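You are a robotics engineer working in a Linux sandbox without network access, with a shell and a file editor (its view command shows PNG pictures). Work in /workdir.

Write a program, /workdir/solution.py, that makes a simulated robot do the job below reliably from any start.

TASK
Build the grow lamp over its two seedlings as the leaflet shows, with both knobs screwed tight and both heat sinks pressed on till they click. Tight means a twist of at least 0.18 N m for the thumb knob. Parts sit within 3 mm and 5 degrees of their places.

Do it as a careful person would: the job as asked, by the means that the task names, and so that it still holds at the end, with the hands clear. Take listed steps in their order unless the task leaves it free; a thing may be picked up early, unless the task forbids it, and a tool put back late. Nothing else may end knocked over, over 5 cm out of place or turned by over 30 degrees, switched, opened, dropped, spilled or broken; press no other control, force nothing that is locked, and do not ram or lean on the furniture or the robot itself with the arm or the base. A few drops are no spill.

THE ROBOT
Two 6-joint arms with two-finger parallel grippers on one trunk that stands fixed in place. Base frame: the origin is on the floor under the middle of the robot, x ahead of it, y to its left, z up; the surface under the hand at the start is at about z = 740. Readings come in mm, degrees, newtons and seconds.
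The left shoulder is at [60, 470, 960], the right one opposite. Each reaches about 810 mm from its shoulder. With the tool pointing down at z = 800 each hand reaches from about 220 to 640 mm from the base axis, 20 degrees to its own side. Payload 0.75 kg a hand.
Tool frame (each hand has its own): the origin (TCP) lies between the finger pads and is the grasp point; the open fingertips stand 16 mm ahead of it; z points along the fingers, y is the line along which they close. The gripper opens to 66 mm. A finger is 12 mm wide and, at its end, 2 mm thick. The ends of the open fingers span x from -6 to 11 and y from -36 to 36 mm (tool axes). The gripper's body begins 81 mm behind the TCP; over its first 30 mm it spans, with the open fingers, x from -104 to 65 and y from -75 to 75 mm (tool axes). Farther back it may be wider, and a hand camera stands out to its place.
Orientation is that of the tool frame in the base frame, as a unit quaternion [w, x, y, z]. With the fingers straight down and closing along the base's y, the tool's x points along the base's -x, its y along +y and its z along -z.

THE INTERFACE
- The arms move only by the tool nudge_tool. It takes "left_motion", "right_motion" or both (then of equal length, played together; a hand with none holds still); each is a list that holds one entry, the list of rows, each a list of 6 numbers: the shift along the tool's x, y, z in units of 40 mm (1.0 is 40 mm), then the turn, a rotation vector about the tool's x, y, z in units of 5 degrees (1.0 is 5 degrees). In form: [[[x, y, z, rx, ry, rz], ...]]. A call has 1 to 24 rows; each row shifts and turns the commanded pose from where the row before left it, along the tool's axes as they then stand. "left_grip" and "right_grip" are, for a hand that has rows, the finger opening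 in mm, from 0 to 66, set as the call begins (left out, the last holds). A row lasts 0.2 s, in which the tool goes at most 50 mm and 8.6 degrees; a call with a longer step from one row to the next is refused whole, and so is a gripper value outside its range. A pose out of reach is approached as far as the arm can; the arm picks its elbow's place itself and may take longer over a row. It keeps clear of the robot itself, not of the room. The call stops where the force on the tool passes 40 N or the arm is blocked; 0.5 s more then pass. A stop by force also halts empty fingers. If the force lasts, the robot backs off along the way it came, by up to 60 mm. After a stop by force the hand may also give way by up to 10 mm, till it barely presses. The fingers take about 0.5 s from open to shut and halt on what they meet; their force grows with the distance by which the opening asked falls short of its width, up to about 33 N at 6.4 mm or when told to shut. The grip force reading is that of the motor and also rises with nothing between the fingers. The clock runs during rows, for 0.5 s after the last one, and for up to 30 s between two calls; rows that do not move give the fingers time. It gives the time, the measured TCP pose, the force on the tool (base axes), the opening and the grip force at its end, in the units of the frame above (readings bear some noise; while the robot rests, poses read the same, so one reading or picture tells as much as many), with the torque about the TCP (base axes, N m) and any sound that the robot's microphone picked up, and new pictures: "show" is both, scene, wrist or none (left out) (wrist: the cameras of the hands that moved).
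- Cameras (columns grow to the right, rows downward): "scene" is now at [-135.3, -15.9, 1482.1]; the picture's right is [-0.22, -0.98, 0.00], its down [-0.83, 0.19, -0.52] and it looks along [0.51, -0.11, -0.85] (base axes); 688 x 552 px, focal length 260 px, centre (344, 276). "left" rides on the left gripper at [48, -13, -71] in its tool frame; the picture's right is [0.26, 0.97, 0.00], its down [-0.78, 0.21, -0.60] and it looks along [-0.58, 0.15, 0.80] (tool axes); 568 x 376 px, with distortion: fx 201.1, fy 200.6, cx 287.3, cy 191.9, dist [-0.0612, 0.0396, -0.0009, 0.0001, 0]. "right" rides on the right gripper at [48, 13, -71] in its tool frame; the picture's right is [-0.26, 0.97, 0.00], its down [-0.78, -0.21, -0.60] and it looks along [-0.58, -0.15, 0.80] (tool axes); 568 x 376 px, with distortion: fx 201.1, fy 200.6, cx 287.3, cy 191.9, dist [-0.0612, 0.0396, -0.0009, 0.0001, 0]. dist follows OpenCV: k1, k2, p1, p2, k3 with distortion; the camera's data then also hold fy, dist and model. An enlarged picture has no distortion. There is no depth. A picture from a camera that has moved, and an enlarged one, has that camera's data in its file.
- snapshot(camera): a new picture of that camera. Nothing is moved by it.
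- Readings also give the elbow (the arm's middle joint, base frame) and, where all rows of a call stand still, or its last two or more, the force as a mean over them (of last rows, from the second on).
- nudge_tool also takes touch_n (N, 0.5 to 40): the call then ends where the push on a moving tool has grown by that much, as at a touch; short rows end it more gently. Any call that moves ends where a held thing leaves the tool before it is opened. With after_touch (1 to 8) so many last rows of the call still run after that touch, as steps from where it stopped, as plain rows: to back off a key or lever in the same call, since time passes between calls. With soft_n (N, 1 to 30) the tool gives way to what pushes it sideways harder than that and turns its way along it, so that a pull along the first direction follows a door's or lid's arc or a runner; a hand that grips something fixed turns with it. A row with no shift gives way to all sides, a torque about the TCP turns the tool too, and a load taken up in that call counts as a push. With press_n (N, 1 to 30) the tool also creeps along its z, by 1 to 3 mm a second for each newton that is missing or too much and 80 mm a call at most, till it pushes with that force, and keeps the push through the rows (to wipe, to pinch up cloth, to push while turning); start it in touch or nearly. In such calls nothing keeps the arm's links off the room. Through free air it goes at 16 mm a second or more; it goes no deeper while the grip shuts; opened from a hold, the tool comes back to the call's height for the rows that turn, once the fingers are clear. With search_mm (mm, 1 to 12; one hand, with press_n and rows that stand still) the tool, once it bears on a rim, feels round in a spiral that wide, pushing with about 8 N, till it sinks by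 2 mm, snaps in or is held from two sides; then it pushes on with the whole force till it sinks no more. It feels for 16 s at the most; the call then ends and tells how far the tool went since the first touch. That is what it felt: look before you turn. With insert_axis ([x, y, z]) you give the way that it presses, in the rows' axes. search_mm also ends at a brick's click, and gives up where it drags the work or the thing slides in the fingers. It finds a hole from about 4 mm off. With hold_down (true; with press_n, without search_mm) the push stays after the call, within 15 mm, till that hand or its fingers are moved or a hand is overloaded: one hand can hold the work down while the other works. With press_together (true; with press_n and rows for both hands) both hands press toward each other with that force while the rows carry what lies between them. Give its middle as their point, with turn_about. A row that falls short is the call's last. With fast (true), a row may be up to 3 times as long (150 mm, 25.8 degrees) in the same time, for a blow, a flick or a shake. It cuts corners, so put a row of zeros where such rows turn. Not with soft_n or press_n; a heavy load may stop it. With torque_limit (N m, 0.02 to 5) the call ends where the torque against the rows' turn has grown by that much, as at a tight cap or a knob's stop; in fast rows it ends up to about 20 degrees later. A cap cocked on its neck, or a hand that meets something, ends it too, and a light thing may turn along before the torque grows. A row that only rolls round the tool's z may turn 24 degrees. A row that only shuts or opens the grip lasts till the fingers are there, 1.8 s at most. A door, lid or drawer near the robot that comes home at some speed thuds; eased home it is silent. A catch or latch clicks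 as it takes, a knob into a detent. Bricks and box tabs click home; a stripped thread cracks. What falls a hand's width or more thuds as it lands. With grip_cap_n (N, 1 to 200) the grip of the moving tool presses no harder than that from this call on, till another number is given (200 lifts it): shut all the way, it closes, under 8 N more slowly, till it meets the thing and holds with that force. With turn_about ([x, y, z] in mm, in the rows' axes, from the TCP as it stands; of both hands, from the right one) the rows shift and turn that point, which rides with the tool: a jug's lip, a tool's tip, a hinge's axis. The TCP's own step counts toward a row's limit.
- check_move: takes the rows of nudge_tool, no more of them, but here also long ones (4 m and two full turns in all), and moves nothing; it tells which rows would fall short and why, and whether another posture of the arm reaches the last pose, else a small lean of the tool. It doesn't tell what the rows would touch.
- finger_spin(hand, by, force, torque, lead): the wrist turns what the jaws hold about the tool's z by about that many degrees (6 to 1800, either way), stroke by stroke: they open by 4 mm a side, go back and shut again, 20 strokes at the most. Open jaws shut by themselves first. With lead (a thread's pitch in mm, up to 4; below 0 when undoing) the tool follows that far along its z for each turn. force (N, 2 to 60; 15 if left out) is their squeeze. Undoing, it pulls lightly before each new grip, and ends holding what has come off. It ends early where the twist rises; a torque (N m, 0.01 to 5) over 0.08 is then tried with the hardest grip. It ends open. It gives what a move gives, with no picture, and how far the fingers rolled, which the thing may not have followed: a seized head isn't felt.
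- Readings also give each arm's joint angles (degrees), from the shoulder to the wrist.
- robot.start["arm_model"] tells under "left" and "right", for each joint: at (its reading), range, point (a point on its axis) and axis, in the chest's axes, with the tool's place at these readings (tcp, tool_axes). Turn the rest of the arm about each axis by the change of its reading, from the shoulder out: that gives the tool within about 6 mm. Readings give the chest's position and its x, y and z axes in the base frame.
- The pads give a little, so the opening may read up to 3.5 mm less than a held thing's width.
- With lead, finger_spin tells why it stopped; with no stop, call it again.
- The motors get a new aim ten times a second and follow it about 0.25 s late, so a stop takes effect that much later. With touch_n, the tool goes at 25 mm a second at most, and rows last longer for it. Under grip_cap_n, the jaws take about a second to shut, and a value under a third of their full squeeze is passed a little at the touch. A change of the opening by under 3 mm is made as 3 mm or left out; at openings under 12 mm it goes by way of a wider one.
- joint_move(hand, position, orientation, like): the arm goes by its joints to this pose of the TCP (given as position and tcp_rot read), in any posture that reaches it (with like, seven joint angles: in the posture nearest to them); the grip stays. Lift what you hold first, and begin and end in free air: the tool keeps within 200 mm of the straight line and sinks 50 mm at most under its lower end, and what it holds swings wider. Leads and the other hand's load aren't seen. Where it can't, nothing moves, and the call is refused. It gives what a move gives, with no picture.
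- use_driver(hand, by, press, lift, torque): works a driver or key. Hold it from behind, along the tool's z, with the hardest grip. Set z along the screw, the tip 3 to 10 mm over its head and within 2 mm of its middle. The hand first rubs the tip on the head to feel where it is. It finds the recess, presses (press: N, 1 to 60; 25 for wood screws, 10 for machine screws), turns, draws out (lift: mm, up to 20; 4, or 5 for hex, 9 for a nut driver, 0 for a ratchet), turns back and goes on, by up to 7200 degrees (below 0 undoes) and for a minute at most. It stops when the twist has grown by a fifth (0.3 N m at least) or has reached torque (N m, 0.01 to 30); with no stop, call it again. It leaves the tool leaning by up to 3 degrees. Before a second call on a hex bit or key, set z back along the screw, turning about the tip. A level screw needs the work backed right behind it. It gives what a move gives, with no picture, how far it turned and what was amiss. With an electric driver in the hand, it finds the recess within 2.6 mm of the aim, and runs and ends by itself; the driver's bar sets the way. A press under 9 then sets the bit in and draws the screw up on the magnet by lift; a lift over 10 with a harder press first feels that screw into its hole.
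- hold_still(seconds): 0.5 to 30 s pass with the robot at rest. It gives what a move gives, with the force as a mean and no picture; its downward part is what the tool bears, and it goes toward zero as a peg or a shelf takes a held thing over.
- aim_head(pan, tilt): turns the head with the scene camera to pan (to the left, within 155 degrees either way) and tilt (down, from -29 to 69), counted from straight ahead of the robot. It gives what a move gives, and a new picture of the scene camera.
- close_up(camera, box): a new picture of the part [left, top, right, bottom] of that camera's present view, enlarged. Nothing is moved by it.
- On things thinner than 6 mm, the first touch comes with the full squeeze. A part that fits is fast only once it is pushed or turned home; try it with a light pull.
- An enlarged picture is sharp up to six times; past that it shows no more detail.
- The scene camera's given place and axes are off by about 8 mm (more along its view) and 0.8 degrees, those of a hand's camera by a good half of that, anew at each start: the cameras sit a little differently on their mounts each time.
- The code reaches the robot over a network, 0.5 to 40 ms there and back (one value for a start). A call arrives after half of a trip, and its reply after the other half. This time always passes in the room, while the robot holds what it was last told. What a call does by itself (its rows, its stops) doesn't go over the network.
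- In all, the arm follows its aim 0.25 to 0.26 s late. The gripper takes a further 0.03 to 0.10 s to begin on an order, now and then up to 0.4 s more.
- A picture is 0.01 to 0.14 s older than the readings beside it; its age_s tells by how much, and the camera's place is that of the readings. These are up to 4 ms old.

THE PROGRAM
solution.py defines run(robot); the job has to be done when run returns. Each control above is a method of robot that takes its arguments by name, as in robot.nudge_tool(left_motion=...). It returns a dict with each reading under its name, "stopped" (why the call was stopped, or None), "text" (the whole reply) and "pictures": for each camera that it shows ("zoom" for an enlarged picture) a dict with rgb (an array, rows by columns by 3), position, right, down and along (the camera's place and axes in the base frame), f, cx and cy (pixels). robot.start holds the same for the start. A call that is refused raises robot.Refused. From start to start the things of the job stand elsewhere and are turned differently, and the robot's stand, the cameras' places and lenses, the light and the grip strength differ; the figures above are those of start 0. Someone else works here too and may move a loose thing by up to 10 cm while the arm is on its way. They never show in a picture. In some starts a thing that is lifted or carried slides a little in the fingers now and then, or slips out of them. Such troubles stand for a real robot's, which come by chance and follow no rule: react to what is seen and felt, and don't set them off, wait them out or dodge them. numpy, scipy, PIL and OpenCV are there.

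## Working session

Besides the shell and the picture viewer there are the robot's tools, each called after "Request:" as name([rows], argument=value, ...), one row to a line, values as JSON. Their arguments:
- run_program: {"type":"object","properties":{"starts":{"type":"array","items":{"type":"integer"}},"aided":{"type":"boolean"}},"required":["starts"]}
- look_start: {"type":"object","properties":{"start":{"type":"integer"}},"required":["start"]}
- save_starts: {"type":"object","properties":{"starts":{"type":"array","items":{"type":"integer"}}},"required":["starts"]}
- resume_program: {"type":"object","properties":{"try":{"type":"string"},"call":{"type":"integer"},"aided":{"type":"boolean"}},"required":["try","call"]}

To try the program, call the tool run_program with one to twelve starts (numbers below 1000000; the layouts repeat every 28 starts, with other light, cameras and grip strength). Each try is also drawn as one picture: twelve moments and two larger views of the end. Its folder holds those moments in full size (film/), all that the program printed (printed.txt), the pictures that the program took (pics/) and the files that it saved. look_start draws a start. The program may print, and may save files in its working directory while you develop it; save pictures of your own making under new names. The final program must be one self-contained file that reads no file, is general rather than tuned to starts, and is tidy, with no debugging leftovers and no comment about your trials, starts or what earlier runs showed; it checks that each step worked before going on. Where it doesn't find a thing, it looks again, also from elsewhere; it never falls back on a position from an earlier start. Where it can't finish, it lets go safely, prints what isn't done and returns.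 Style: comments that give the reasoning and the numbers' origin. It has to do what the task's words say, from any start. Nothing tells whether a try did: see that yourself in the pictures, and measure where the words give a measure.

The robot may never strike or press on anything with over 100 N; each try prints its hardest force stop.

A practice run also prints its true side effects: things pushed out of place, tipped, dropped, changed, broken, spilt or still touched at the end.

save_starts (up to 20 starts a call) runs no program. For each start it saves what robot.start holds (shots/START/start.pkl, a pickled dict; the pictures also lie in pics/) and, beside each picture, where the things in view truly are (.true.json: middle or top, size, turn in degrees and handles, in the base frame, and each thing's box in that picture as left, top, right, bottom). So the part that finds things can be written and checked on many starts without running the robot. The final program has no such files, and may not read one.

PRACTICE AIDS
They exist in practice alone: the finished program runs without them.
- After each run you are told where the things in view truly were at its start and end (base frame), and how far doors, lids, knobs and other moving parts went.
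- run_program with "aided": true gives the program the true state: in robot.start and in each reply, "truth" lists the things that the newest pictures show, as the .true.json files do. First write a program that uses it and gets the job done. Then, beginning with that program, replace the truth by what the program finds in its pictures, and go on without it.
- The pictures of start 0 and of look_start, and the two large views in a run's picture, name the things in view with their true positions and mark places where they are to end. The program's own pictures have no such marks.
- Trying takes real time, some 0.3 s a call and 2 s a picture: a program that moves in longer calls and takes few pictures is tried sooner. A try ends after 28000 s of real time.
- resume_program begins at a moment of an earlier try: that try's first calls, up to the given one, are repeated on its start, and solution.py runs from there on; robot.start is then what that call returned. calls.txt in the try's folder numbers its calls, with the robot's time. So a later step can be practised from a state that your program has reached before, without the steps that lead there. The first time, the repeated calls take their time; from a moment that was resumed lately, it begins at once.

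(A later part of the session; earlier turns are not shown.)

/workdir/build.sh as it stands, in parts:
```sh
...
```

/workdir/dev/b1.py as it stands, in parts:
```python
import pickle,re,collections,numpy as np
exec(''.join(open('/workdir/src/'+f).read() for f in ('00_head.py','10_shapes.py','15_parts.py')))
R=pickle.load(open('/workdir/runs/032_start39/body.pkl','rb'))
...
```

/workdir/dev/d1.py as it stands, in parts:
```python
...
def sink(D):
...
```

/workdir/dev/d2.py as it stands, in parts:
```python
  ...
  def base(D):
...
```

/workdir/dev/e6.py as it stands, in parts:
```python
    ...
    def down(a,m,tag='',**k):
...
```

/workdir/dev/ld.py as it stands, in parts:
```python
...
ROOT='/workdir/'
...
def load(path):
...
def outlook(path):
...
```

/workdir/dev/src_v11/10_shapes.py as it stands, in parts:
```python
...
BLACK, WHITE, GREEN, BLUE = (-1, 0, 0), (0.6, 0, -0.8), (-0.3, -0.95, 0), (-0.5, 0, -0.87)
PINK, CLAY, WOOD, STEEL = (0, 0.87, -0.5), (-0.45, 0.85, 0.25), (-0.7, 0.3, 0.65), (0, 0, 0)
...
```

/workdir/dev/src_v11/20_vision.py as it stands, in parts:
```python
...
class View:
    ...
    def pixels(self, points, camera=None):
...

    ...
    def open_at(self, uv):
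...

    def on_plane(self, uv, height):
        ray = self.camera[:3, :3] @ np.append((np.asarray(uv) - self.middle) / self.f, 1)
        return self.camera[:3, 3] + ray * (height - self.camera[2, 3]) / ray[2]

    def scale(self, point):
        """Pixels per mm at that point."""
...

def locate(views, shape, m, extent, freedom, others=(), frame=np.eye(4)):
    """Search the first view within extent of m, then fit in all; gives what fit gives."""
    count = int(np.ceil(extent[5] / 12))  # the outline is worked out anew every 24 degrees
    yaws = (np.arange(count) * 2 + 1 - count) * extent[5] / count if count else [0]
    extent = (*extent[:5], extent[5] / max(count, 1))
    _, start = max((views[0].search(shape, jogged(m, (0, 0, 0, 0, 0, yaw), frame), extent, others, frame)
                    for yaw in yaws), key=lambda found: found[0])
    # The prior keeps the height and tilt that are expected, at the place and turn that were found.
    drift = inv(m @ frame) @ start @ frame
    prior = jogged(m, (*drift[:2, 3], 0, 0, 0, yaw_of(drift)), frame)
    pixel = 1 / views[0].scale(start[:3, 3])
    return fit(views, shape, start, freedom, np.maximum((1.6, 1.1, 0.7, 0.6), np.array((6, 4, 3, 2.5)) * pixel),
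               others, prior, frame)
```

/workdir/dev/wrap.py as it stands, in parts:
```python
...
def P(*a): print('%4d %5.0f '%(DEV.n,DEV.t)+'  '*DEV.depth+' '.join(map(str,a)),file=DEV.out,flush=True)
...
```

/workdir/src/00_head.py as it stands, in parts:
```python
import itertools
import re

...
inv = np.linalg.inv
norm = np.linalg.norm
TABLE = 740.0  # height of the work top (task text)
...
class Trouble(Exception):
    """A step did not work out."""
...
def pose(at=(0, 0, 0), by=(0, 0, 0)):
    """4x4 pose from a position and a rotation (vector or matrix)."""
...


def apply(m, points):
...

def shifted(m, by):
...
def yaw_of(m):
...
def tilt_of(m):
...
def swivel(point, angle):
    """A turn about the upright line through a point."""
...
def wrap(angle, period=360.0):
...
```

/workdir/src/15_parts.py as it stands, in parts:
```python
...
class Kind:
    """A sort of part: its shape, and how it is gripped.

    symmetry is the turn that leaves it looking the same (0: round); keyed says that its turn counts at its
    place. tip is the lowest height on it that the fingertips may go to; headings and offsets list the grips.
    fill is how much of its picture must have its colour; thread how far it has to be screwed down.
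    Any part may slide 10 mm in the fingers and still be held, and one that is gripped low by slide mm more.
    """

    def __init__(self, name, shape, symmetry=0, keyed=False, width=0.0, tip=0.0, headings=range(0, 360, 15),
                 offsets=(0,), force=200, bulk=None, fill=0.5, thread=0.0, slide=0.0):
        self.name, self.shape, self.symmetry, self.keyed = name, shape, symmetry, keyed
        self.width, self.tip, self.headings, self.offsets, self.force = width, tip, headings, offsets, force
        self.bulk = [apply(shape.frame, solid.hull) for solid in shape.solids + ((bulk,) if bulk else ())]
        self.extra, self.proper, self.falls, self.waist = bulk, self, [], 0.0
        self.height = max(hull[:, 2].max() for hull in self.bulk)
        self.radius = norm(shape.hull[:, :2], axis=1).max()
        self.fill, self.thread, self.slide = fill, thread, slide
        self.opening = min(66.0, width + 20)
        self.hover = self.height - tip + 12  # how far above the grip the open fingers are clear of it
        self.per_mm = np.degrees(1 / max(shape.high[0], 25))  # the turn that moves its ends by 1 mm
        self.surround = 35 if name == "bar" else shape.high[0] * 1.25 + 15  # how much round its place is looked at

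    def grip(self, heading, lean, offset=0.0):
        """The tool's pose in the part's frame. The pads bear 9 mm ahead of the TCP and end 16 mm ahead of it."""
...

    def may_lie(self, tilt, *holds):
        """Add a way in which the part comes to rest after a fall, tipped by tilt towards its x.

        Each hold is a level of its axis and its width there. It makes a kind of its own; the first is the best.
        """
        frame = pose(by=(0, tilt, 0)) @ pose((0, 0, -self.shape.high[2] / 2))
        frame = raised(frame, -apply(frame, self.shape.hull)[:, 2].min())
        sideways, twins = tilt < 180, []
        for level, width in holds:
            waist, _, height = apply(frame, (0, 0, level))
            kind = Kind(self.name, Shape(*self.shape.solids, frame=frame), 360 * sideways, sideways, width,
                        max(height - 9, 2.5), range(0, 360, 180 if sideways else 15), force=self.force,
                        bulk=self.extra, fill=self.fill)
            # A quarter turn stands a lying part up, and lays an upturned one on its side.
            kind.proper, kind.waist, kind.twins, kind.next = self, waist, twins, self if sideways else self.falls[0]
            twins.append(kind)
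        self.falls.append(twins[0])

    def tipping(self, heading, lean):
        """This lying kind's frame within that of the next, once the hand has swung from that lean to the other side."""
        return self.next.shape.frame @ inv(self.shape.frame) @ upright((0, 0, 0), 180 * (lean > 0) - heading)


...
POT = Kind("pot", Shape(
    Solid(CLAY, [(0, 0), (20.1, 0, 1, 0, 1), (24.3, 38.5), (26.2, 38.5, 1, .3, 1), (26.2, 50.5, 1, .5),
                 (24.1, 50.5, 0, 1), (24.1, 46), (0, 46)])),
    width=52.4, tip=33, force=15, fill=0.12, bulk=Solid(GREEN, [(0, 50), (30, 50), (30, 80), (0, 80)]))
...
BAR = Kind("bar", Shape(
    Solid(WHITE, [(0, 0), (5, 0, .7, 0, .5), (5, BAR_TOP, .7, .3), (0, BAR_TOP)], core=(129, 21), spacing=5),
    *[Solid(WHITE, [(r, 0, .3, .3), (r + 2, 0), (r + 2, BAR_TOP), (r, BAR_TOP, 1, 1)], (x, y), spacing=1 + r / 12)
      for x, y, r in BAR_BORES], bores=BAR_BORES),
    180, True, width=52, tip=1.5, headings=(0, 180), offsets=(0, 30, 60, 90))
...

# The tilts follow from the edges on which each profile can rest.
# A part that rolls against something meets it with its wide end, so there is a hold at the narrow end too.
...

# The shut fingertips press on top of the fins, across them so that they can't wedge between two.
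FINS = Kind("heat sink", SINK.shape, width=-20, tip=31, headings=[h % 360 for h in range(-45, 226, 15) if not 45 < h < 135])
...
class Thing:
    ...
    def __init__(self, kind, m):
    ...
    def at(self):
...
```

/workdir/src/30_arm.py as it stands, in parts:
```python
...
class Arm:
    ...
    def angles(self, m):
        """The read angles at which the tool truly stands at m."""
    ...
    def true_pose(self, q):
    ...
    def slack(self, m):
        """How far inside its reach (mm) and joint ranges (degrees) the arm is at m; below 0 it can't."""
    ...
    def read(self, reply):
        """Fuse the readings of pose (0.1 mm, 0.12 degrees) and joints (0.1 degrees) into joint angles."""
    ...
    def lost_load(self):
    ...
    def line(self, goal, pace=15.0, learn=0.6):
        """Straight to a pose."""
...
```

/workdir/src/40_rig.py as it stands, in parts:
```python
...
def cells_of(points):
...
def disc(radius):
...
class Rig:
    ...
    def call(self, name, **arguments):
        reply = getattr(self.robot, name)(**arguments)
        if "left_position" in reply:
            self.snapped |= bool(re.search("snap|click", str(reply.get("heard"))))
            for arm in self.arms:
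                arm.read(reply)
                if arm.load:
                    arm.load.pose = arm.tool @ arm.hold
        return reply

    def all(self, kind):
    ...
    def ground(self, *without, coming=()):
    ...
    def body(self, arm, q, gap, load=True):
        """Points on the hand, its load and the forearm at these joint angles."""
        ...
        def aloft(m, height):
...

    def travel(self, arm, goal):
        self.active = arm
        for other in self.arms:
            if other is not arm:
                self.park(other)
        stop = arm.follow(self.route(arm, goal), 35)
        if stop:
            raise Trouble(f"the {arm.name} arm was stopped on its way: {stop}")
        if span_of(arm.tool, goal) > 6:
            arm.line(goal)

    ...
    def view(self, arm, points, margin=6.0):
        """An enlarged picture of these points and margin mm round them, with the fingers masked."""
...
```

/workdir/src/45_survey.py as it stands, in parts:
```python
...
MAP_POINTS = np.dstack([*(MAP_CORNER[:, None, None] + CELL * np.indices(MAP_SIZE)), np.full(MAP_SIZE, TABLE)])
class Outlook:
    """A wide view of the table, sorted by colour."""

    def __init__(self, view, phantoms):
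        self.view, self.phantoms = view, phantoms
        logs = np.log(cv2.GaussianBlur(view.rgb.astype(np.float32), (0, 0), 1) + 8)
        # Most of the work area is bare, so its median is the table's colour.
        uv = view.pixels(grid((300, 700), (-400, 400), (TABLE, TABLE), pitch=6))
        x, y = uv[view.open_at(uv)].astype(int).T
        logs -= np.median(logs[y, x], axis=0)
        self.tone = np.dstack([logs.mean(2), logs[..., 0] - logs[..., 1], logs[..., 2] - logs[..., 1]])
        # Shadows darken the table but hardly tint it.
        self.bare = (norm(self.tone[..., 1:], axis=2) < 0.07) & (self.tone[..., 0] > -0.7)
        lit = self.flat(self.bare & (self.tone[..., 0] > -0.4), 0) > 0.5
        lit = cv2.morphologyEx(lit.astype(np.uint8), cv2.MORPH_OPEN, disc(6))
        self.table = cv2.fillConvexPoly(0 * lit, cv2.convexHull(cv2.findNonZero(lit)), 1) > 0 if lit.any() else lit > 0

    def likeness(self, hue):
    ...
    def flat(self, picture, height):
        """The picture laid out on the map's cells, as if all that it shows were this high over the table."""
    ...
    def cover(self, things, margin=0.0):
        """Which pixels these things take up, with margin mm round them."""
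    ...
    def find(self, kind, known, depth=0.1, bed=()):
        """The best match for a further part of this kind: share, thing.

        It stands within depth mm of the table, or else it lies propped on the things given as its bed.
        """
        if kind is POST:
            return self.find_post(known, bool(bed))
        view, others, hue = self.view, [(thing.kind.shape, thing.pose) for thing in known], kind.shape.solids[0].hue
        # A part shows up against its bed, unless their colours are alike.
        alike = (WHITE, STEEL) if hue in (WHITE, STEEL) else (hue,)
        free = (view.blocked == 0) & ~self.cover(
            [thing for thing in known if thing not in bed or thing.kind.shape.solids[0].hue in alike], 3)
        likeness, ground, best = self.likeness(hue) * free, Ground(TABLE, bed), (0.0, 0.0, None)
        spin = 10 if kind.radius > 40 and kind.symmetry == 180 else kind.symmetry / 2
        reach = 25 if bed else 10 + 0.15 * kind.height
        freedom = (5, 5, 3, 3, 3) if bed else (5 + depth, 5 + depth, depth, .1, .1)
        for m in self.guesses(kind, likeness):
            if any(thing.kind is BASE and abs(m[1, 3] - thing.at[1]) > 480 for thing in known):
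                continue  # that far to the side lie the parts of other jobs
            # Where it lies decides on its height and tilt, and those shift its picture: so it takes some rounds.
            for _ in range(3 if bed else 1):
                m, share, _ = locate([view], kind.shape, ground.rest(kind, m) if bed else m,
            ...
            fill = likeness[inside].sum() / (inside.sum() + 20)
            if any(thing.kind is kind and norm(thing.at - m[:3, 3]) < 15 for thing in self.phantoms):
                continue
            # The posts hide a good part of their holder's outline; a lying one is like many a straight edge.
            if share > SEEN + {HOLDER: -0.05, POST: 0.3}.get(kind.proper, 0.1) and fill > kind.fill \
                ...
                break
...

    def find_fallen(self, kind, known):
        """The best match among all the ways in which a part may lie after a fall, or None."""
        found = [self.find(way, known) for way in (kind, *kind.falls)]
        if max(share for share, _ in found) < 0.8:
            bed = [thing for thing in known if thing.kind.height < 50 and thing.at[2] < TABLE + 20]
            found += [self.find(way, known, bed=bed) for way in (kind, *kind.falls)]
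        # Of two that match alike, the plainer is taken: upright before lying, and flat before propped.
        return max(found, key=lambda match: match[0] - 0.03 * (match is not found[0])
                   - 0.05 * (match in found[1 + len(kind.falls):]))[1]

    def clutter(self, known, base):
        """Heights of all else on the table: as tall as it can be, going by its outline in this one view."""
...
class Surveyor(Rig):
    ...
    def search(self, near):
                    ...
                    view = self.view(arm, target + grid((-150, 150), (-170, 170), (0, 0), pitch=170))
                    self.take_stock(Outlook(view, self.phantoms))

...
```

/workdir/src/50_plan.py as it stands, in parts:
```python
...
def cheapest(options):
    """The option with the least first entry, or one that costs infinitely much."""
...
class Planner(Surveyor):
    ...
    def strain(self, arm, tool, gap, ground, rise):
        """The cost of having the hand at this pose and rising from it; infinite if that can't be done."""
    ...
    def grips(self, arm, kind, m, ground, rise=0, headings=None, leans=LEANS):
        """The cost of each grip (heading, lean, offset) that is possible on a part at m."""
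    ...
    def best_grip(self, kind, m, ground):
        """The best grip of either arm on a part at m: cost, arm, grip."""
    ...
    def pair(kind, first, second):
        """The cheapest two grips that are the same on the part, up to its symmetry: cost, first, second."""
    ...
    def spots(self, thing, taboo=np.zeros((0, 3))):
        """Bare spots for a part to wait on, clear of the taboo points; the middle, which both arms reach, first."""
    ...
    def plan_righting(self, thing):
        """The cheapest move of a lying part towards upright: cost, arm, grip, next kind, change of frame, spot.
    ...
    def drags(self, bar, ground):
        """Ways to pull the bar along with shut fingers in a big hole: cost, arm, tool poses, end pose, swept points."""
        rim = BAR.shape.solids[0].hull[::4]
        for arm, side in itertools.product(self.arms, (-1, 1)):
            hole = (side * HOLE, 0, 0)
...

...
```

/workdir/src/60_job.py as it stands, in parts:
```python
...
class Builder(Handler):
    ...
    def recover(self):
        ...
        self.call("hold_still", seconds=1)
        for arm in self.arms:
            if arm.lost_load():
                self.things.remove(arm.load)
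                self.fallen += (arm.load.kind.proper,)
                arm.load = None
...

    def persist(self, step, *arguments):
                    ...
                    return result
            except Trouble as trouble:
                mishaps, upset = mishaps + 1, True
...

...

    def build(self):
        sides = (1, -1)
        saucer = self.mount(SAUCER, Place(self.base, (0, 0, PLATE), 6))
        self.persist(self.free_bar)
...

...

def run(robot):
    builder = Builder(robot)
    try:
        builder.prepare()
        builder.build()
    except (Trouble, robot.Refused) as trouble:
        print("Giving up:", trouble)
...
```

```bash
cd /workdir; cat > dev/lp3.py <<'E'
import sys; sys.path.insert(0,'/workdir/dev')
from ld import *
for run_,cp,st in (('039_start79',2,5),('039_start82',2,5),('039_start81',2,6)):
    g=load('%s/cp_%d.bin'%(run_,cp)); o,things=outlook('%s/stock_%d.pkl'%(run_,st))
    t=next(t for t in things if t.kind is POT.falls[0]); g.things=things
    if run_!='039_start81': g.things=[x for x in things if x.kind is not POT]
    k=t.kind=t.kind.twins[1]; gr=g.ground(t); arm=g.arms[1]; print(run_,t.at.round(),round(yaw_of(t.pose)),k.tip,k.waist,len(g.spots(t)))
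    for h in (0,180):
        for lean in (-40,-20,0,20,40):
            tool=t.pose@k.grip(h,lean); P=g.body(arm,arm.angles(tool),k.opening,False); d=P[:,2]-gr.near[tuple(cells_of(P).T)]
            print('  ',h,lean,'slack %.0f'%arm.slack(tool),'room %.0f'%d.min(),apply(inv(tool),P[d.argmin()]).round(),(d<0).sum())
E
python3 dev/lp3.py
```

```text
039_start79 [411. 393. 740.] 143 12.262617804905794 -16.29685761981977 10
   0 -40 slack -52 room -92 [-14. -46. -11.] 67
   0 -20 slack 3 room -85 [-14. -46. -11.] 55
   0 0 slack 17 room -81 [-13. -46. -11.] 42
   0 20 slack 9 room -61 [-17. -51. -25.] 20
   0 40 slack 7 room -46 [-22. -57. -42.] 14
   180 -40 slack 20 room -118 [-109.  -21. -128.] 17
   180 -20 slack 33 room -61 [ 19.  51. -25.] 22
   180 0 slack 27 room -81 [ 15.  46. -11.] 47
   180 20 slack 3 room -86 [ 15.  46. -11.] 59
   180 40 slack -52 room -93 [ 15.  46. -11.] 75
039_start82 [348. 456. 740.] 151 12.262617804905794 -16.29685761981977 10
   0 -40 slack -56 room -60 [ 19. -51. -25.] 14
   0 -20 slack -3 room -52 [ 21. -54. -33.] 18
   0 0 slack 14 room -50 [ 24. -57. -42.] 19
   0 20 slack 4 room -76 [-13. -46. -11.] 23
   0 40 slack 0 room -58 [ 36. -80. -74.] 16
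   180 -40 slack 29 room -58 [-36.  80. -74.] 17
   180 -20 slack 41 room -61 [ 19.  51. -25.] 22
   180 0 slack 16 room -50 [-22.  57. -42.] 18
   180 20 slack -3 room -61 [-17.  51. -25.] 22
   180 40 slack -56 room -62 [-17.  51. -25.] 16
039_start81 [544. 172. 738.] -71 12.262617804905794 -16.29685761981977 10
   0 -40 slack -10 room -159 [-66.  -1. -43.] 33
   0 -20 slack -10 room -98 [-51.  -0. -73.] 17
   0 0 slack 13 room -73 [-85.   7. -76.] 6
   0 20 slack 23 room -47 [-85. -48. -76.] 28
   0 40 slack 14 room -89 [ 70.  -0. -60.] 62
   180 -40 slack 14 room -100 [-109.    7.  -76.] 92
   180 -20 slack 23 room -54 [-109.    7.  -76.] 49
   180 0 slack 13 room -65 [ 70. -12. -60.] 17
   180 20 slack -10 room -116 [ 61.  -5. -57.] 27
   180 40 slack -10 room -135 [ 29.  59. -41.] 33
```

```bash
cd /workdir; cat > dev/lp4.py <<'E'
import sys; sys.path.insert(0,'/workdir/dev')
from ld import *
ims=[]
for run_,cp,st,views in (('039_start79',2,5,range(7,20)),('039_start82',2,5,range(7,24))):
    g=load('%s/cp_%d.bin'%(run_,cp)); o,things=outlook('%s/stock_%d.pkl'%(run_,st))
    t=next(t for t in things if t.kind is POT.falls[0]); g.things=[x for x in things if x.kind is not POT]; row=[]; seen=[]
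    near=norm(MAP_POINTS-t.at,axis=2)<130
    for n in views:
        o,_=outlook('%s/stock_%d.pkl'%(run_,n)); c=o.view.camera[:3,3]
        if c[2]>1400 or not o.view.open_at(o.view.pixels(t.at[None]))[0] or any(norm(c-s)<20 for s in seen): continue
        seen.append(c)
        clear=cv2.erode(((o.bare|o.cover([t]))&(o.view.blocked==0)).astype(np.uint8),disc(5))
        for h in range(0,130,5):
            k=near&(o.flat(clear,h)>.5); g.clutter[k]=np.minimum(g.clutter[k],TABLE+h)
        res=[]
        for t.kind in t.kind.twins: res.append(round(g.plan_righting(t)[0],1))
        print(run_,n,c.round(),res)
        im=o.view.rgb[...,::-1].copy(); im[clear>0]//=2; row.append(cv2.resize(im,(390,260)))
    tops=g.ground(t).tops-TABLE; m=np.dstack([tops*2]*3).clip(0,255).astype(np.uint8)
    m[tuple(cells_of(apply(t.pose,t.kind.shape.hull)).T)]=(0,0,255); i,j=cells_of(t.at)
    m=cv2.resize(m[i-40:i+40,j-60:j+60][::-1,::-1],(390,260),interpolation=cv2.INTER_NEAREST)
    ims.append(np.hstack((row+[0*m]*3)[:3]+[m]))
cv2.imwrite(ROOT+'pics/a.png',np.vstack(ims))
E
OMP_NUM_THREADS=1 python3 dev/lp4.py
```

```text
039_start79 8 [ 257.  -85. 1038.] [inf, inf]
039_start79 16 [ 268.  335. 1122.] [inf, inf]
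039_start79 17 [ 244.   75. 1038.] [np.float64(9.8), inf]
039_start82 19 [ 249.  387. 1123.] [inf, inf]
```

View /workdir/pics/a.png

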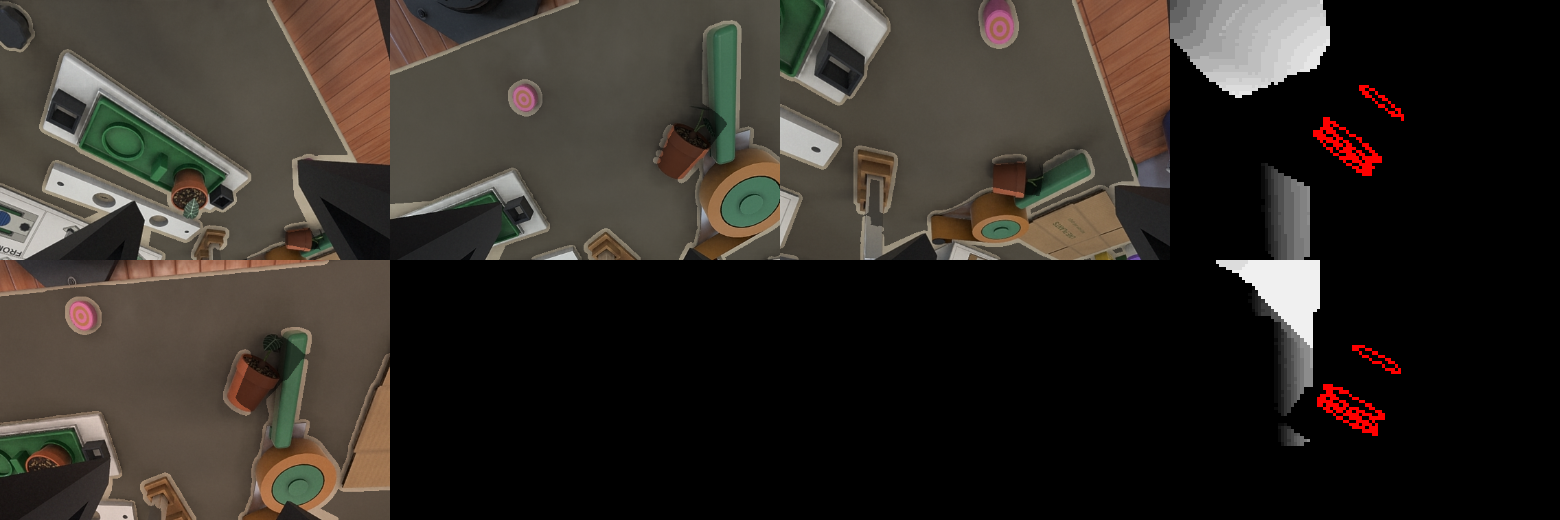

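```bash
cd /workdir; python3 - <<'E'
def sub(f,a,b,n=1):
    s=open(f).read(); assert s.count(a)==n,(f,a,s.count(a)); open(f,'w').write(s.replace(a,b))
old=open('dev/src_v11/15_parts.py').read(); s=open('src/15_parts.py').read()
for x,y in (('    def may_lie(','    def tipping('),('# The tilts follow','# The shut fingertips')):
    s=s[:s.index(x)]+old[old.index(x):old.index(y)]+s[s.index(y):]
open('src/15_parts.py','w').write(s)
open('src/60_job.py','w').write(open('dev/src_v11/60_job.py').read())
f='src/45_survey.py'
sub(f,'''    def __init__(self, view, phantoms):
''','''    def __init__(self, view, phantoms, table=None):
''')
sub(f,'''        lit = self.flat(self.bare & (self.tone[..., 0] > -0.4), 0) > 0.5
        lit = cv2.morphologyEx(lit.astype(np.uint8), cv2.MORPH_OPEN, disc(6))
        self.table = cv2.fillConvexPoly(0 * lit, cv2.convexHull(cv2.findNonZero(lit)), 1) > 0 if lit.any() else lit > 0
''','''        self.table = self.find_table() if table is None else table

    def find_table(self):
        """The map's cells that lie within the outline of the lit table top."""
        lit = self.flat(self.bare & (self.tone[..., 0] > -0.4), 0) > 0.5
        lit = cv2.morphologyEx(lit.astype(np.uint8), cv2.MORPH_OPEN, disc(6))
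        return cv2.fillConvexPoly(0 * lit, cv2.convexHull(cv2.findNonZero(lit)), 1) > 0 if lit.any() else lit > 0
''')
sub(f,'Outlook(view, self.phantoms))','Outlook(view, self.phantoms, self.table))')
sub(f,'''        alike = (WHITE, STEEL) if hue in (WHITE, STEEL) else (hue,)
''','''        alike = next(hues for hues in ((WHITE, STEEL), (CLAY, WOOD), (hue,)) if hue in hues)
''')
sub(f,'''            if any(thing.kind is kind and norm(thing.at - m[:3, 3]) < 15 for thing in self.phantoms):
                continue
''','''            # The floor beyond the table's edge is coloured much like a pot.
            if not self.table[tuple(cells_of(m[:3, 3] - (8, 0, 0)))] or \\
                    any(thing.kind is kind and norm(thing.at - m[:3, 3]) < 15 for thing in self.phantoms):
                continue
''')
sub(f,'''        return max(found, key=lambda match: match[0] - 0.03 * (match is not found[0])
                   - 0.05 * (match in found[1 + len(kind.falls):]))[1]
''','''        scores = [share - 0.03 * (i > 0) - 0.05 * (i >= len(ways)) for i, (share, _) in enumerate(found)]
        return found[np.argmax(scores)][1]
''')
sub(f,'''        found = [self.find(way, known) for way in (kind, *kind.falls)]
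''','''        ways = (kind, *kind.falls)
        found = [self.find(way, known) for way in ways]
''')
sub(f,'bed=bed) for way in (kind, *kind.falls)]','bed=bed) for way in ways]')
E
diff -ru dev/src_v11 src | grep -c '^[+-]'; cat > dev/fq.py <<'E'
import sys; sys.path.insert(0,'/workdir/dev')
from ld import *
for run_,views in (('039_start78',(5,6,10,15,19,24,40,45)),('039_start82',(5,7,9,12,17,21,23,67,82)),('039_start81',(5,6))):
    g=load('%s/cp_0.bin'%run_)
    for n in views:
        o,things=outlook('%s/stock_%d.pkl'%(run_,n)); d=pickle.load(open(ROOT+'runs/%s/stock_%d.pkl'%(run_,n),'rb'))
        if o.view.camera[2,3]<1400: o.table=g.table
        r=o.find_fallen(POT,[t for t,x in zip(things,d['things']) if x[3]])
        print(run_,n,r and (round(tilt_of(r.kind.shape.frame)),r.at.round()))
E
OMP_NUM_THREADS=1 python3 dev/fq.py
```

```text
114
039_start78 5 None
039_start78 6 None
039_start78 10 None
039_start78 15 None
039_start78 19 None
039_start78 24 None
039_start78 40 None
039_start78 45 None
039_start82 5 (81, array([348., 456., 740.]))
039_start82 7 None
039_start82 9 None
039_start82 12 None
039_start82 17 None
039_start82 21 None
039_start82 23 None
039_start82 67 None
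039_start82 82 None
039_start81 5 (0, array([394.,  32., 740.]))
039_start81 6 (81, array([544., 172., 738.]))
```

```bash
cd /workdir; cp -r src dev/src_v12; awk 'length>120{print FILENAME":"FNR": "$0}' src/*.py; cat src/*.py > /tmp/all.py; python3 -m pyflakes /tmp/all.py 2>&1 | head; python3 -m pycodestyle --max-line-length=120 /tmp/all.py 2>&1 | head -5; python3 - <<'E'
import re,ast,collections
s=open('/tmp/all.py').read(); t=ast.parse(s); c=collections.Counter(re.findall(r'[A-Za-z_]\w*',s))
for n in ast.walk(t):
    if isinstance(n,(ast.FunctionDef,ast.ClassDef)) and c[n.name]<2: print('unused',n.name)
    if isinstance(n,ast.Name) and isinstance(n.ctx,ast.Store) and c[n.id]<2: print('unused var',n.id,n.lineno)
    if isinstance(n,ast.FunctionDef):
        used={x.id for x in ast.walk(n) if isinstance(x,ast.Name) and isinstance(x.ctx,ast.Load)}
        for a in n.args.args:
            if a.arg not in used and a.arg not in('self','_'): print('unused arg',n.name,a.arg)
        for x in ast.walk(n):
            if isinstance(x,ast.Name) and isinstance(x.ctx,ast.Store) and x.id not in used and x.id!='_': print('unused local',n.name,x.id)
ld={n.attr for n in ast.walk(t) if isinstance(n,ast.Attribute) and isinstance(n.ctx,ast.Load)}
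print({n.attr for n in ast.walk(t) if isinstance(n,ast.Attribute) and isinstance(n.ctx,ast.Store)}-ld)
print([n.name for n in ast.walk(t) if isinstance(n,ast.FunctionDef) and not ast.get_docstring(n) and n.end_lineno-n.lineno>5])
E
```

```text
src/15_parts.py:141: FINS = Kind("heat sink", SINK.shape, width=-20, tip=31, headings=[h % 360 for h in range(-45, 226, 15) if not 45 < h < 135])
src/40_rig.py:122:                 marks.insert(1, arm.angles(aloft(shifted(middle, (self.base.at[0] - 160 - middle[0, 3], 0, 0)), height)))
src/45_survey.py:68:             stamp = cv2.fillConvexPoly(np.zeros((2 * half + 1,) * 2, np.float32), cv2.convexHull(corners.astype(np.int32)), 1)
src/45_survey.py:176:         tiles = [[self.call("close_up", camera="scene", box=[w * x, h * y, w * (x + 1), h * (y + 1)])["pictures"]["zoom"]
src/50_plan.py:85:         return cheapest((cost, arm, grip) for arm in self.arms for grip, cost in self.grips(arm, kind, m, ground).items())
src/50_plan.py:152:         moves = [(cost, arm, a, place, b) for arm in self.arms for cost, a, b in [self.pair(kind, starts[arm], ends[arm])]]
src/50_plan.py:154:         least = 6 + sum(min([np.inf] + [c for costs in side.values() for c in costs.values()]) for side in (starts, ends))
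src/50_plan.py:209:             hooks = sorted(((lean / 15 + self.strain(arm, over @ BAR.grip(heading, lean), 0, ground, BAR.hover), heading, lean)
src/50_plan.py:220:                     if ground.headroom(apply(m, rim) + 2 * UP)[0] < 0 or self.strain(arm, tools[-1], 0, ground, BAR.hover) > 9:
src/60_job.py:101:                 arm.line(swivel(sink.at, wrap(yaw_of(bar.pose) - yaw_of(sink.pose), 180)) @ arm.true_pose(arm.plan), 5, 0)
src/60_job.py:205:             now, later = (self.best_grip(thing.kind, thing.pose, self.ground(thing, coming=coming))[0] for coming in ((), lamp))
python3.13: No module named pyflakes
python3.13: No module named pycodestyle
unused on_plane
unused arg focus mark
set()
['run', '__init__', 'contains', 'edges', '__init__', '__init__', '__init__', '__init__', 'call', 'travel', 'masked', '__init__', 'build', 'misfit', 'measure']
```

```bash
cd /workdir; python3 - <<'E'
def sub(f,a,b,n=1):
    f='src/'+f; s=open(f).read(); assert s.count(a)==n,(f,a,s.count(a)); open(f,'w').write(s.replace(a,b))
sub('00_head.py','import itertools\n','''"""Builds the grow lamp in the leaflet's order: saucer, pots, posts, bar, knobs, shades, light modules, heat sinks.

The fits have less than a millimetre of play, while the arms and cameras err by several. So:
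- both hands first look at the lamp's base from many sides, which gives the errors of joints and cameras;
- parts are found by their colour, and measured by fitting the outlines of their shapes to enlarged pictures;
- the part in the fingers and its place are measured with the same camera, so that most errors cancel;
- each part is lowered by feel, and counts as fitted only when it is seen seated or heard to snap;
- after a slip, or where a part has been moved, the table is surveyed anew and the step is taken up again.
"""
import itertools
''')
sub('20_vision.py','''    def on_plane(self, uv, height):
        ray = self.camera[:3, :3] @ np.append((np.asarray(uv) - self.middle) / self.f, 1)
        return self.camera[:3, 3] + ray * (height - self.camera[2, 3]) / ray[2]

''','')
sub('20_vision.py','\n\n\n\ndef locate','\n\n\ndef locate')
sub('15_parts.py','''tip=31, headings=[h % 360''','''tip=31,
            headings=[h % 360''')
sub('15_parts.py','''    fill is how much of its picture must have its colour; thread how far it has to be screwed down.
    Any part may slide 10 mm in the fingers and still be held, and one that is gripped low by slide mm more.
''','''    bulk is a solid that takes room but is not fitted in pictures. fill is how much of the part's picture must
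    have its colour; thread how far it has to be screwed down.
    Any part may slide 10 mm in the fingers and still be held, and one that is gripped low by slide mm more.
''')
sub('15_parts.py','''        self.extra, self.proper, self.falls, self.waist = bulk, self, [], 0.0
''','''        self.extra, self.falls = bulk, []  # falls: the kinds that stand for this one lying or upturned
        # For one of those: the upright kind, the kind after a quarter turn, and the grip's place along its x.
        self.proper, self.next, self.waist = self, None, 0.0
''')
sub('40_rig.py','''                marks.insert(1, arm.angles(aloft(shifted(middle, (self.base.at[0] - 160 - middle[0, 3], 0, 0)), height)))
''','''                middle[0, 3] = self.base.at[0] - 160
                marks.insert(1, arm.angles(aloft(middle, height)))
''')
sub('40_rig.py','''        reply = getattr(self.robot, name)(**arguments)
''','''        """Use one of the robot's controls, and take in its readings."""
        try:
            reply = getattr(self.robot, name)(**arguments)
        except self.robot.Refused as refusal:
            raise Trouble(f"{name} was refused: {refusal}") from None
''')
sub('40_rig.py','''    def travel(self, arm, goal):
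''','''    def travel(self, arm, goal):
        """Bring this arm to the goal, with the other one parked."""
''')
sub('45_survey.py','''            stamp = cv2.fillConvexPoly(np.zeros((2 * half + 1,) * 2, np.float32), cv2.convexHull(corners.astype(np.int32)), 1)
''','''            stamp = np.zeros((2 * half + 1,) * 2, np.float32)
            cv2.fillConvexPoly(stamp, cv2.convexHull(corners.astype(np.int32)), 1)
''')
sub('45_survey.py','''        tiles = [[self.call("close_up", camera="scene", box=[w * x, h * y, w * (x + 1), h * (y + 1)])["pictures"]["zoom"]
                  for x in (0.5, 1.5, 2.5)] for y in (1, 2)]
''','''        boxes = [[[w * x, h * y, w * (x + 1), h * (y + 1)] for x in (0.5, 1.5, 2.5)] for y in (1, 2)]
        tiles = [[self.call("close_up", camera="scene", box=box)["pictures"]["zoom"] for box in row] for row in boxes]
''')
sub('50_plan.py','''        return cheapest((cost, arm, grip) for arm in self.arms for grip, cost in self.grips(arm, kind, m, ground).items())
''','''        return cheapest((cost, arm, grip) for arm in self.arms
                        for grip, cost in self.grips(arm, kind, m, ground).items())
''')
sub('50_plan.py','''        moves = [(cost, arm, a, place, b) for arm in self.arms for cost, a, b in [self.pair(kind, starts[arm], ends[arm])]]
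''','''        pairs = {arm: self.pair(kind, starts[arm], ends[arm]) for arm in self.arms}
        moves = [(cost, arm, a, place, b) for arm, (cost, a, b) in pairs.items()]
''')
sub('50_plan.py','''        least = 6 + sum(min([np.inf] + [c for costs in side.values() for c in costs.values()]) for side in (starts, ends))
''','''        least = 6 + sum(min((cost for arm in self.arms for cost in side[arm].values()), default=np.inf)
                        for side in (starts, ends))
''')
sub('50_plan.py','''        rim = BAR.shape.solids[0].hull[::4]
        for arm, side''','''        def strain(arm, tool):
            return self.strain(arm, tool, 0, ground, BAR.hover)

        rim = BAR.shape.solids[0].hull[::4]
        for arm, side''')
sub('50_plan.py','self.strain(arm, over @ BAR.grip(heading, lean), 0, ground, BAR.hover), heading','strain(arm, over @ BAR.grip(heading, lean)), heading')
sub('50_plan.py','self.strain(arm, tools[-1], 0, ground, BAR.hover) > 9','strain(arm, tools[-1]) > 9')
sub('60_job.py','''                arm.line(swivel(sink.at, wrap(yaw_of(bar.pose) - yaw_of(sink.pose), 180)) @ arm.true_pose(arm.plan), 5, 0)
''','''                askew = wrap(yaw_of(bar.pose) - yaw_of(sink.pose), 180)
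                arm.line(swivel(sink.at, askew) @ arm.true_pose(arm.plan), 5, 0)
''')
sub('60_job.py','''            now, later = (self.best_grip(thing.kind, thing.pose, self.ground(thing, coming=coming))[0] for coming in ((), lamp))
''','''            now, later = (self.best_grip(thing.kind, thing.pose, self.ground(thing, coming=coming))[0]
                          for coming in ((), lamp))
''')
sub('60_job.py','''        for arm in self.arms:
            if arm.lost_load():
''','''        for arm in self.arms:
            arm.plan = arm.q  # a move may have been cut short
            if arm.lost_load():
''')
sub('60_job.py','except (Trouble, robot.Refused) as trouble','except Trouble as trouble')
sub('60_job.py','''    def build(self):
''','''    def build(self):
        """The leaflet's steps. Each place is given in its carrier's frame, with the depth to which the part sinks."""
''')
sub('60_job.py','''def run(robot):
''','''def run(robot):
    """Build the lamp, get the hands clear, and say what is left undone."""
''')
E
cat src/*.py > /tmp/all.py; awk 'length>120{print FNR": "$0}' /tmp/all.py; python3 - <<'E'
import re
s=open('/tmp/all.py').read()
for m in re.finditer(r'\n\n\n\n+|[^\n]\n\n?# -{20}',s): print(s[:m.start()].count('\n')+1,repr(s[m.start()-20:m.end()+50]))
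E
```

```text
252 '1 * edges.out, eye))\n\n\n\n# ------------------------------------------------'
439 'turn self.pose[:3, 3]\n\n# ---------------------------------------------------------------- pictu'
606 'others, prior, frame)\n\n# ---------------------------------------------------------------- the a'
805 '     return self.gap\n\n\n\n# ------------------------------------------------'
```

```bash
cd /workdir; python3 - <<'E'
import glob
for i,f in enumerate(sorted(glob.glob('src/*.py'))):
    s=open(f).read().strip('\n')+'\n'; open(f,'w').write(('\n\n' if i else '')+s)
E
./build.sh final; python3 -c "import ast;ast.parse(open('solution.py').read())"; wc solution.py; grep -niE 'trial|start [0-9]|earlier run|debug|TODO|open\(' solution.py | cut -c1-150; cd dev; export OMP_NUM_THREADS=1; (timeout 570 python3 f1.py 1 $(seq 0 13) > /tmp/f1a.txt 2>&1 &) ; timeout 570 python3 f1.py 1 $(seq 14 27) > /tmp/f1b.txt 2>&1; sleep 5; cut -c1-150 /tmp/f1a.txt /tmp/f1b.txt | tail -40
```

```text
  2150  15121 116026 solution.py
1021:        def misfit(trial):
1022:            for arm, own in zip(self.arms, trial[:24].reshape(2, 12)):
1024:            base.pose = first @ upright((*trial[24:26], 0), trial[26])
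1025:            misses = [trial / spread]
 0 sau:r0 pot:r15 pot:l10 pos:l0> pos:r0 pos:l20? pos:l20 bar:r15@60? bar:r30@60 kno:r0/r0:71 kno:r0> kno:l0/l0:71 sha:r0 sha:r20 mod:r0 mod:l15 sin:r
 1 sau:l0 pot:l5 pot:l30 pos:l30? pos:l30 pos:l0 bar:l30@60 kno:r10/r10:108 kno:r20> kno:l0/l0:71 sha:r20 sha:r0> sha:l0 mod:l15 mod:l30 sin:r20 press
 2 sau:r0 drag:r30 pot:r15? pot:r20 pot:l0 sin:r0> pos:l0> pos:r0 pos:l5? pos:l5 bar:r20@60 kno:r0/r0:71 kno:r10> kno:l0/l0:71 sha:r0 sha:r20 mod:r0 m
 3 sau:l0 pot:l0 pot:l0 pos:l15? pos:l15 pos:l0 bar:l10 kno:r10/r15:122 kno:r0? kno:r5> kno:l0/l0:71 sha:l15 sha:r5> sha:l0 mod:l0 mod:l0 sin:r25 pres
 4 sau:l0 pot:l10 pot:l0 pos:l15 pos:l0 bar:l10 kno:r20/r20:138 kno:r25> kno:l0/l0:71 sha:r30 sha:l35 mod:l10 mod:l30 sin:l5 press:l5 sin:r15> sin:l0 
 5 sau:r0 pot:r5 pot:l15 pos:l0? pos:l0> pos:r0 pos:l5 bar:r25 kno:r0/r0:71 kno:r25/l10:123 sha:r0 sha:r10? sha:r20 mod:r0 mod:l20 sin:r5? sin:r0 pres
 6 sau:l0 drag:l50 pot:l0 pot:l0 mod:l5> pos:l15? pos:l15 pos:l5 bar:l20 kno:r15/r20:122 kno:r30> kno:l0/l0:71 sha:l5 sha:r5> sha:l0 mod:l5 mod:l30 si
 7 sau:r0 drag:r70 pot:l20 pot:l0 pos:l5? pos:l0> pos:r0 pos:l20? pos:l25 bar:r15 kno:r0/r0:71 kno:r0> kno:l0/l0:71 sha:r0 sha:r20 mod:r0 mod:r20 sin:
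 8 sau:l5 drag:r70 pot:l15 pot:l0 mod:r0> pos:l0> pos:r0 pos:l5 bar:r20 kno:r0/r0:71 kno:r5> kno:l0/l0:71 sha:r10 sha:r35 mod:r10 mod:l5 sin:r10 press
 9 sau:l0 drag:l10 pot:l5 pot:l0 mod:r0> pos:l30? pos:l30 pos:l0 bar:l20@60 kno:r25/r30:138 kno:l0/l0:71 sha:r35 sha:r30> sha:l0 mod:l15 mod:l35 sin:l
10 sau:r0 pot:l25 pot:l5 pos:l0? pos:l0> pos:r0 pos:l10 bar:r20@60 kno:r0/r0:71 kno:r0> kno:l0/l0:71 sha:r0 sha:r25 mod:r0 mod:l15 sin:r0 press:r0 sin
11 sau:r0 pot:l25 pot:l5 mod:l0> kno:l45> pos:l0> pos:r0 pos:l10? pos:l10 bar:l35@30 kno:r0/r0:71 kno:l0/l0:71 sha:r5 sha:r35 mod:r5 mod:l10 sin:r0? s
12 sau:l0 drag:l10 pot:l15 pot:l15 pos:l0> pos:r15 pos:l5? pos:l5 bar:l30@60 kno:r15/r25:122 kno:r30> kno:l0/l0:71 sha:r25 sha:r50 mod:l20 mod:r0> mod
13 sau:r0 pot:l10 pot:r35 pos:l0? pos:l0> pos:r0 pos:l10? pos:l15 bar:r25@30 kno:r0/r0:71 kno:r25/l10:113 sha:r5 sha:r10? sha:r10 mod:r0 mod:r10 sin:r
14 sau:l0 drag:l30 pot:l5 pot:l0? pot:l0 pos:l30 pos:l0? pos:l0 bar:l35@60 kno:r30/l30:164 kno:r15> kno:l0/l0:71 sha:r40 sha:r5> sha:l0 mod:l10 mod:l0
15 sau:l5 drag:r50 pot:l15 pot:l0 sin:r0> pos:l0> pos:r0 pos:l0 bar:r25@30? bar:r15@60 kno:r0/r0:71 kno:r0> kno:l0/l0:71 sha:r5 sha:r30 mod:l25 mod:l5
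16 sau:l0 drag:l10 pot:l5 pot:l0 sha:r0> sin:r5> pos:l30 pos:l15 bar:l15? bar:l20 kno:r0/r0:71 kno:r15> kno:l0/l0:71 sha:l15 sha:r40 mod:l15 mod:l25 s
17 sau:l0 sha:r0> drag:r130 pot:l15 pot:l10 pos:l0> pos:r0 pos:l20? pos:l15 bar:r25 kno:r0/r0:71 kno:r5> kno:l0/l0:71 sha:r10 sha:r35 mod:r15 mod:l0 s
18 sau:l5 pot:l15 pot:l0 pos:l0? pos:l0> pos:r0 pos:l5? pos:l0 bar:l30 kno:r0/r0:71 kno:r0> kno:l0/l0:71 sha:r10 sha:r30 mod:r10 mod:l5 sin:r10 press:
19 sau:r0 drag:r50 pot:l25 pot:l5 mod:l0> pos:l20? pos:l15> pos:r0 pos:l35? pos:l30 bar:r15@30? drag:r10 bar:r25 kno:r0/r0:71 kno:r10> kno:l0/l0:71 sh
20 sau:l20 drag:l30 pot:l25 pos:l5? pos:l5> pot:l20 pos:r0 pos:l0 bar:l20@60? bar:l25@60 kno:r10/r5:112 kno:r20> kno:l0/l0:71 sha:r15 sha:r35 mod:r15 
21 sau:r0 pot:l0 pot:l0> pot:r0 sin:r0> pos:l0> pos:r0 pos:l0? pos:l0 bar:l15@60? bar:l20@60 kno:r0/r0:71 mod:r15? kno:r50/l0:72 sha:r0 sha:r20 mod:r0
22 sau:l0 drag:l70 pot:l0 pot:l0 mod:r0> pos:l25? pos:l25 pos:l0? pos:l0 bar:l5? bar:l10 kno:r10/r15:122 kno:r15> kno:l0/l0:71 sha:r25 sha:r25> sha:l0
23 sau:l0 drag:l50 pot:l10 pot:l0 kno:r0> pos:l35 pos:l0? pos:l0 bar:l25 kno:r0/r0:71 kno:r0> kno:l0/l0:71 sha:r15 sha:r35 mod:r15 mod:l0 sin:r15 pres
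24 sau:l0 pot:l0 pot:l0 mod:l0> pos:l10? pos:l10 pos:l0 bar:l10 kno:r10/r15:122 kno:r25> kno:l0/l0:71 sha:r25 sha:r5> sha:l0 mod:l0 mod:l35 sin:l5 pre
25 sau:r0 drag:r50 pot:r10 pos:l0? pos:l0> pot:l30 mod:r0> kno:r0> pos:r0 pos:l25 bar:r15 kno:r0/r0:71 kno:r5/r10:122 sha:r0 sha:r10 mod:r0 mod:r5 sin
26 sau:l0 drag:l50 pot:l0 pot:l0 sha:r0> pos:l15 pos:l0 bar:l10 kno:r15/r15:138 kno:r20> kno:l0/l0:71 sha:l20 sha:r0> sha:l0 mod:l5 mod:r50 sin:l5 pre
27 sau:r20 sha:r5> drag:r130 pot:r40 pot:l30 kno:r0> pos:l15? pos:l20> pos:r5 pos:l35? pos:l35 bar:r35 kno:r5/r10:108 kno:r0> kno:l25/l30:163 sha:r15 
```

```bash
cd /workdir; awk '{print $1, $(NF-3), $(NF-2), $(NF-1), $NF}' /tmp/f1a.txt /tmp/f1b.txt | paste - - - - | cut -c1-220; grep -ciE 'trouble|fail|error' /tmp/f1a.txt /tmp/f1b.txt; sed -i 's/def misfit(trial)/def misfit(guess)/; s/trial\[/guess[/g; s/\[trial \/ spread\]/[guess \/ spread]/' src/40_rig.py; grep -n trial src/*.py; ./build.sh -q && echo built
```

```text
0 calls 3443 rows 21s	1 calls 3651 rows 18s	2 calls 3584 rows 29s	3 calls 3895 rows 28s
4 calls 3735 rows 19s	5 calls 3698 rows 31s	6 calls 3825 rows 32s	7 calls 3515 rows 30s
8 calls 3587 rows 32s	9 calls 3910 rows 24s	10 calls 3490 rows 28s	11 calls 3541 rows 38s
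12 calls 4049 rows 30s	13 calls 3574 rows 29s	14 calls 3912 rows 20s	15 calls 3596 rows 29s
16 calls 3571 rows 31s	17 calls 3747 rows 30s	18 calls 3392 rows 28s	19 calls 3667 rows 35s
20 calls 3753 rows 25s	21 calls 3602 rows 32s	22 calls 3944 rows 32s	23 calls 3462 rows 27s
24 calls 3890 rows 32s	25 calls 3820 rows 46s	26 calls 4027 rows 34s	27 calls 4682 rows 36s
/tmp/f1a.txt:0
/tmp/f1b.txt:0
built
```

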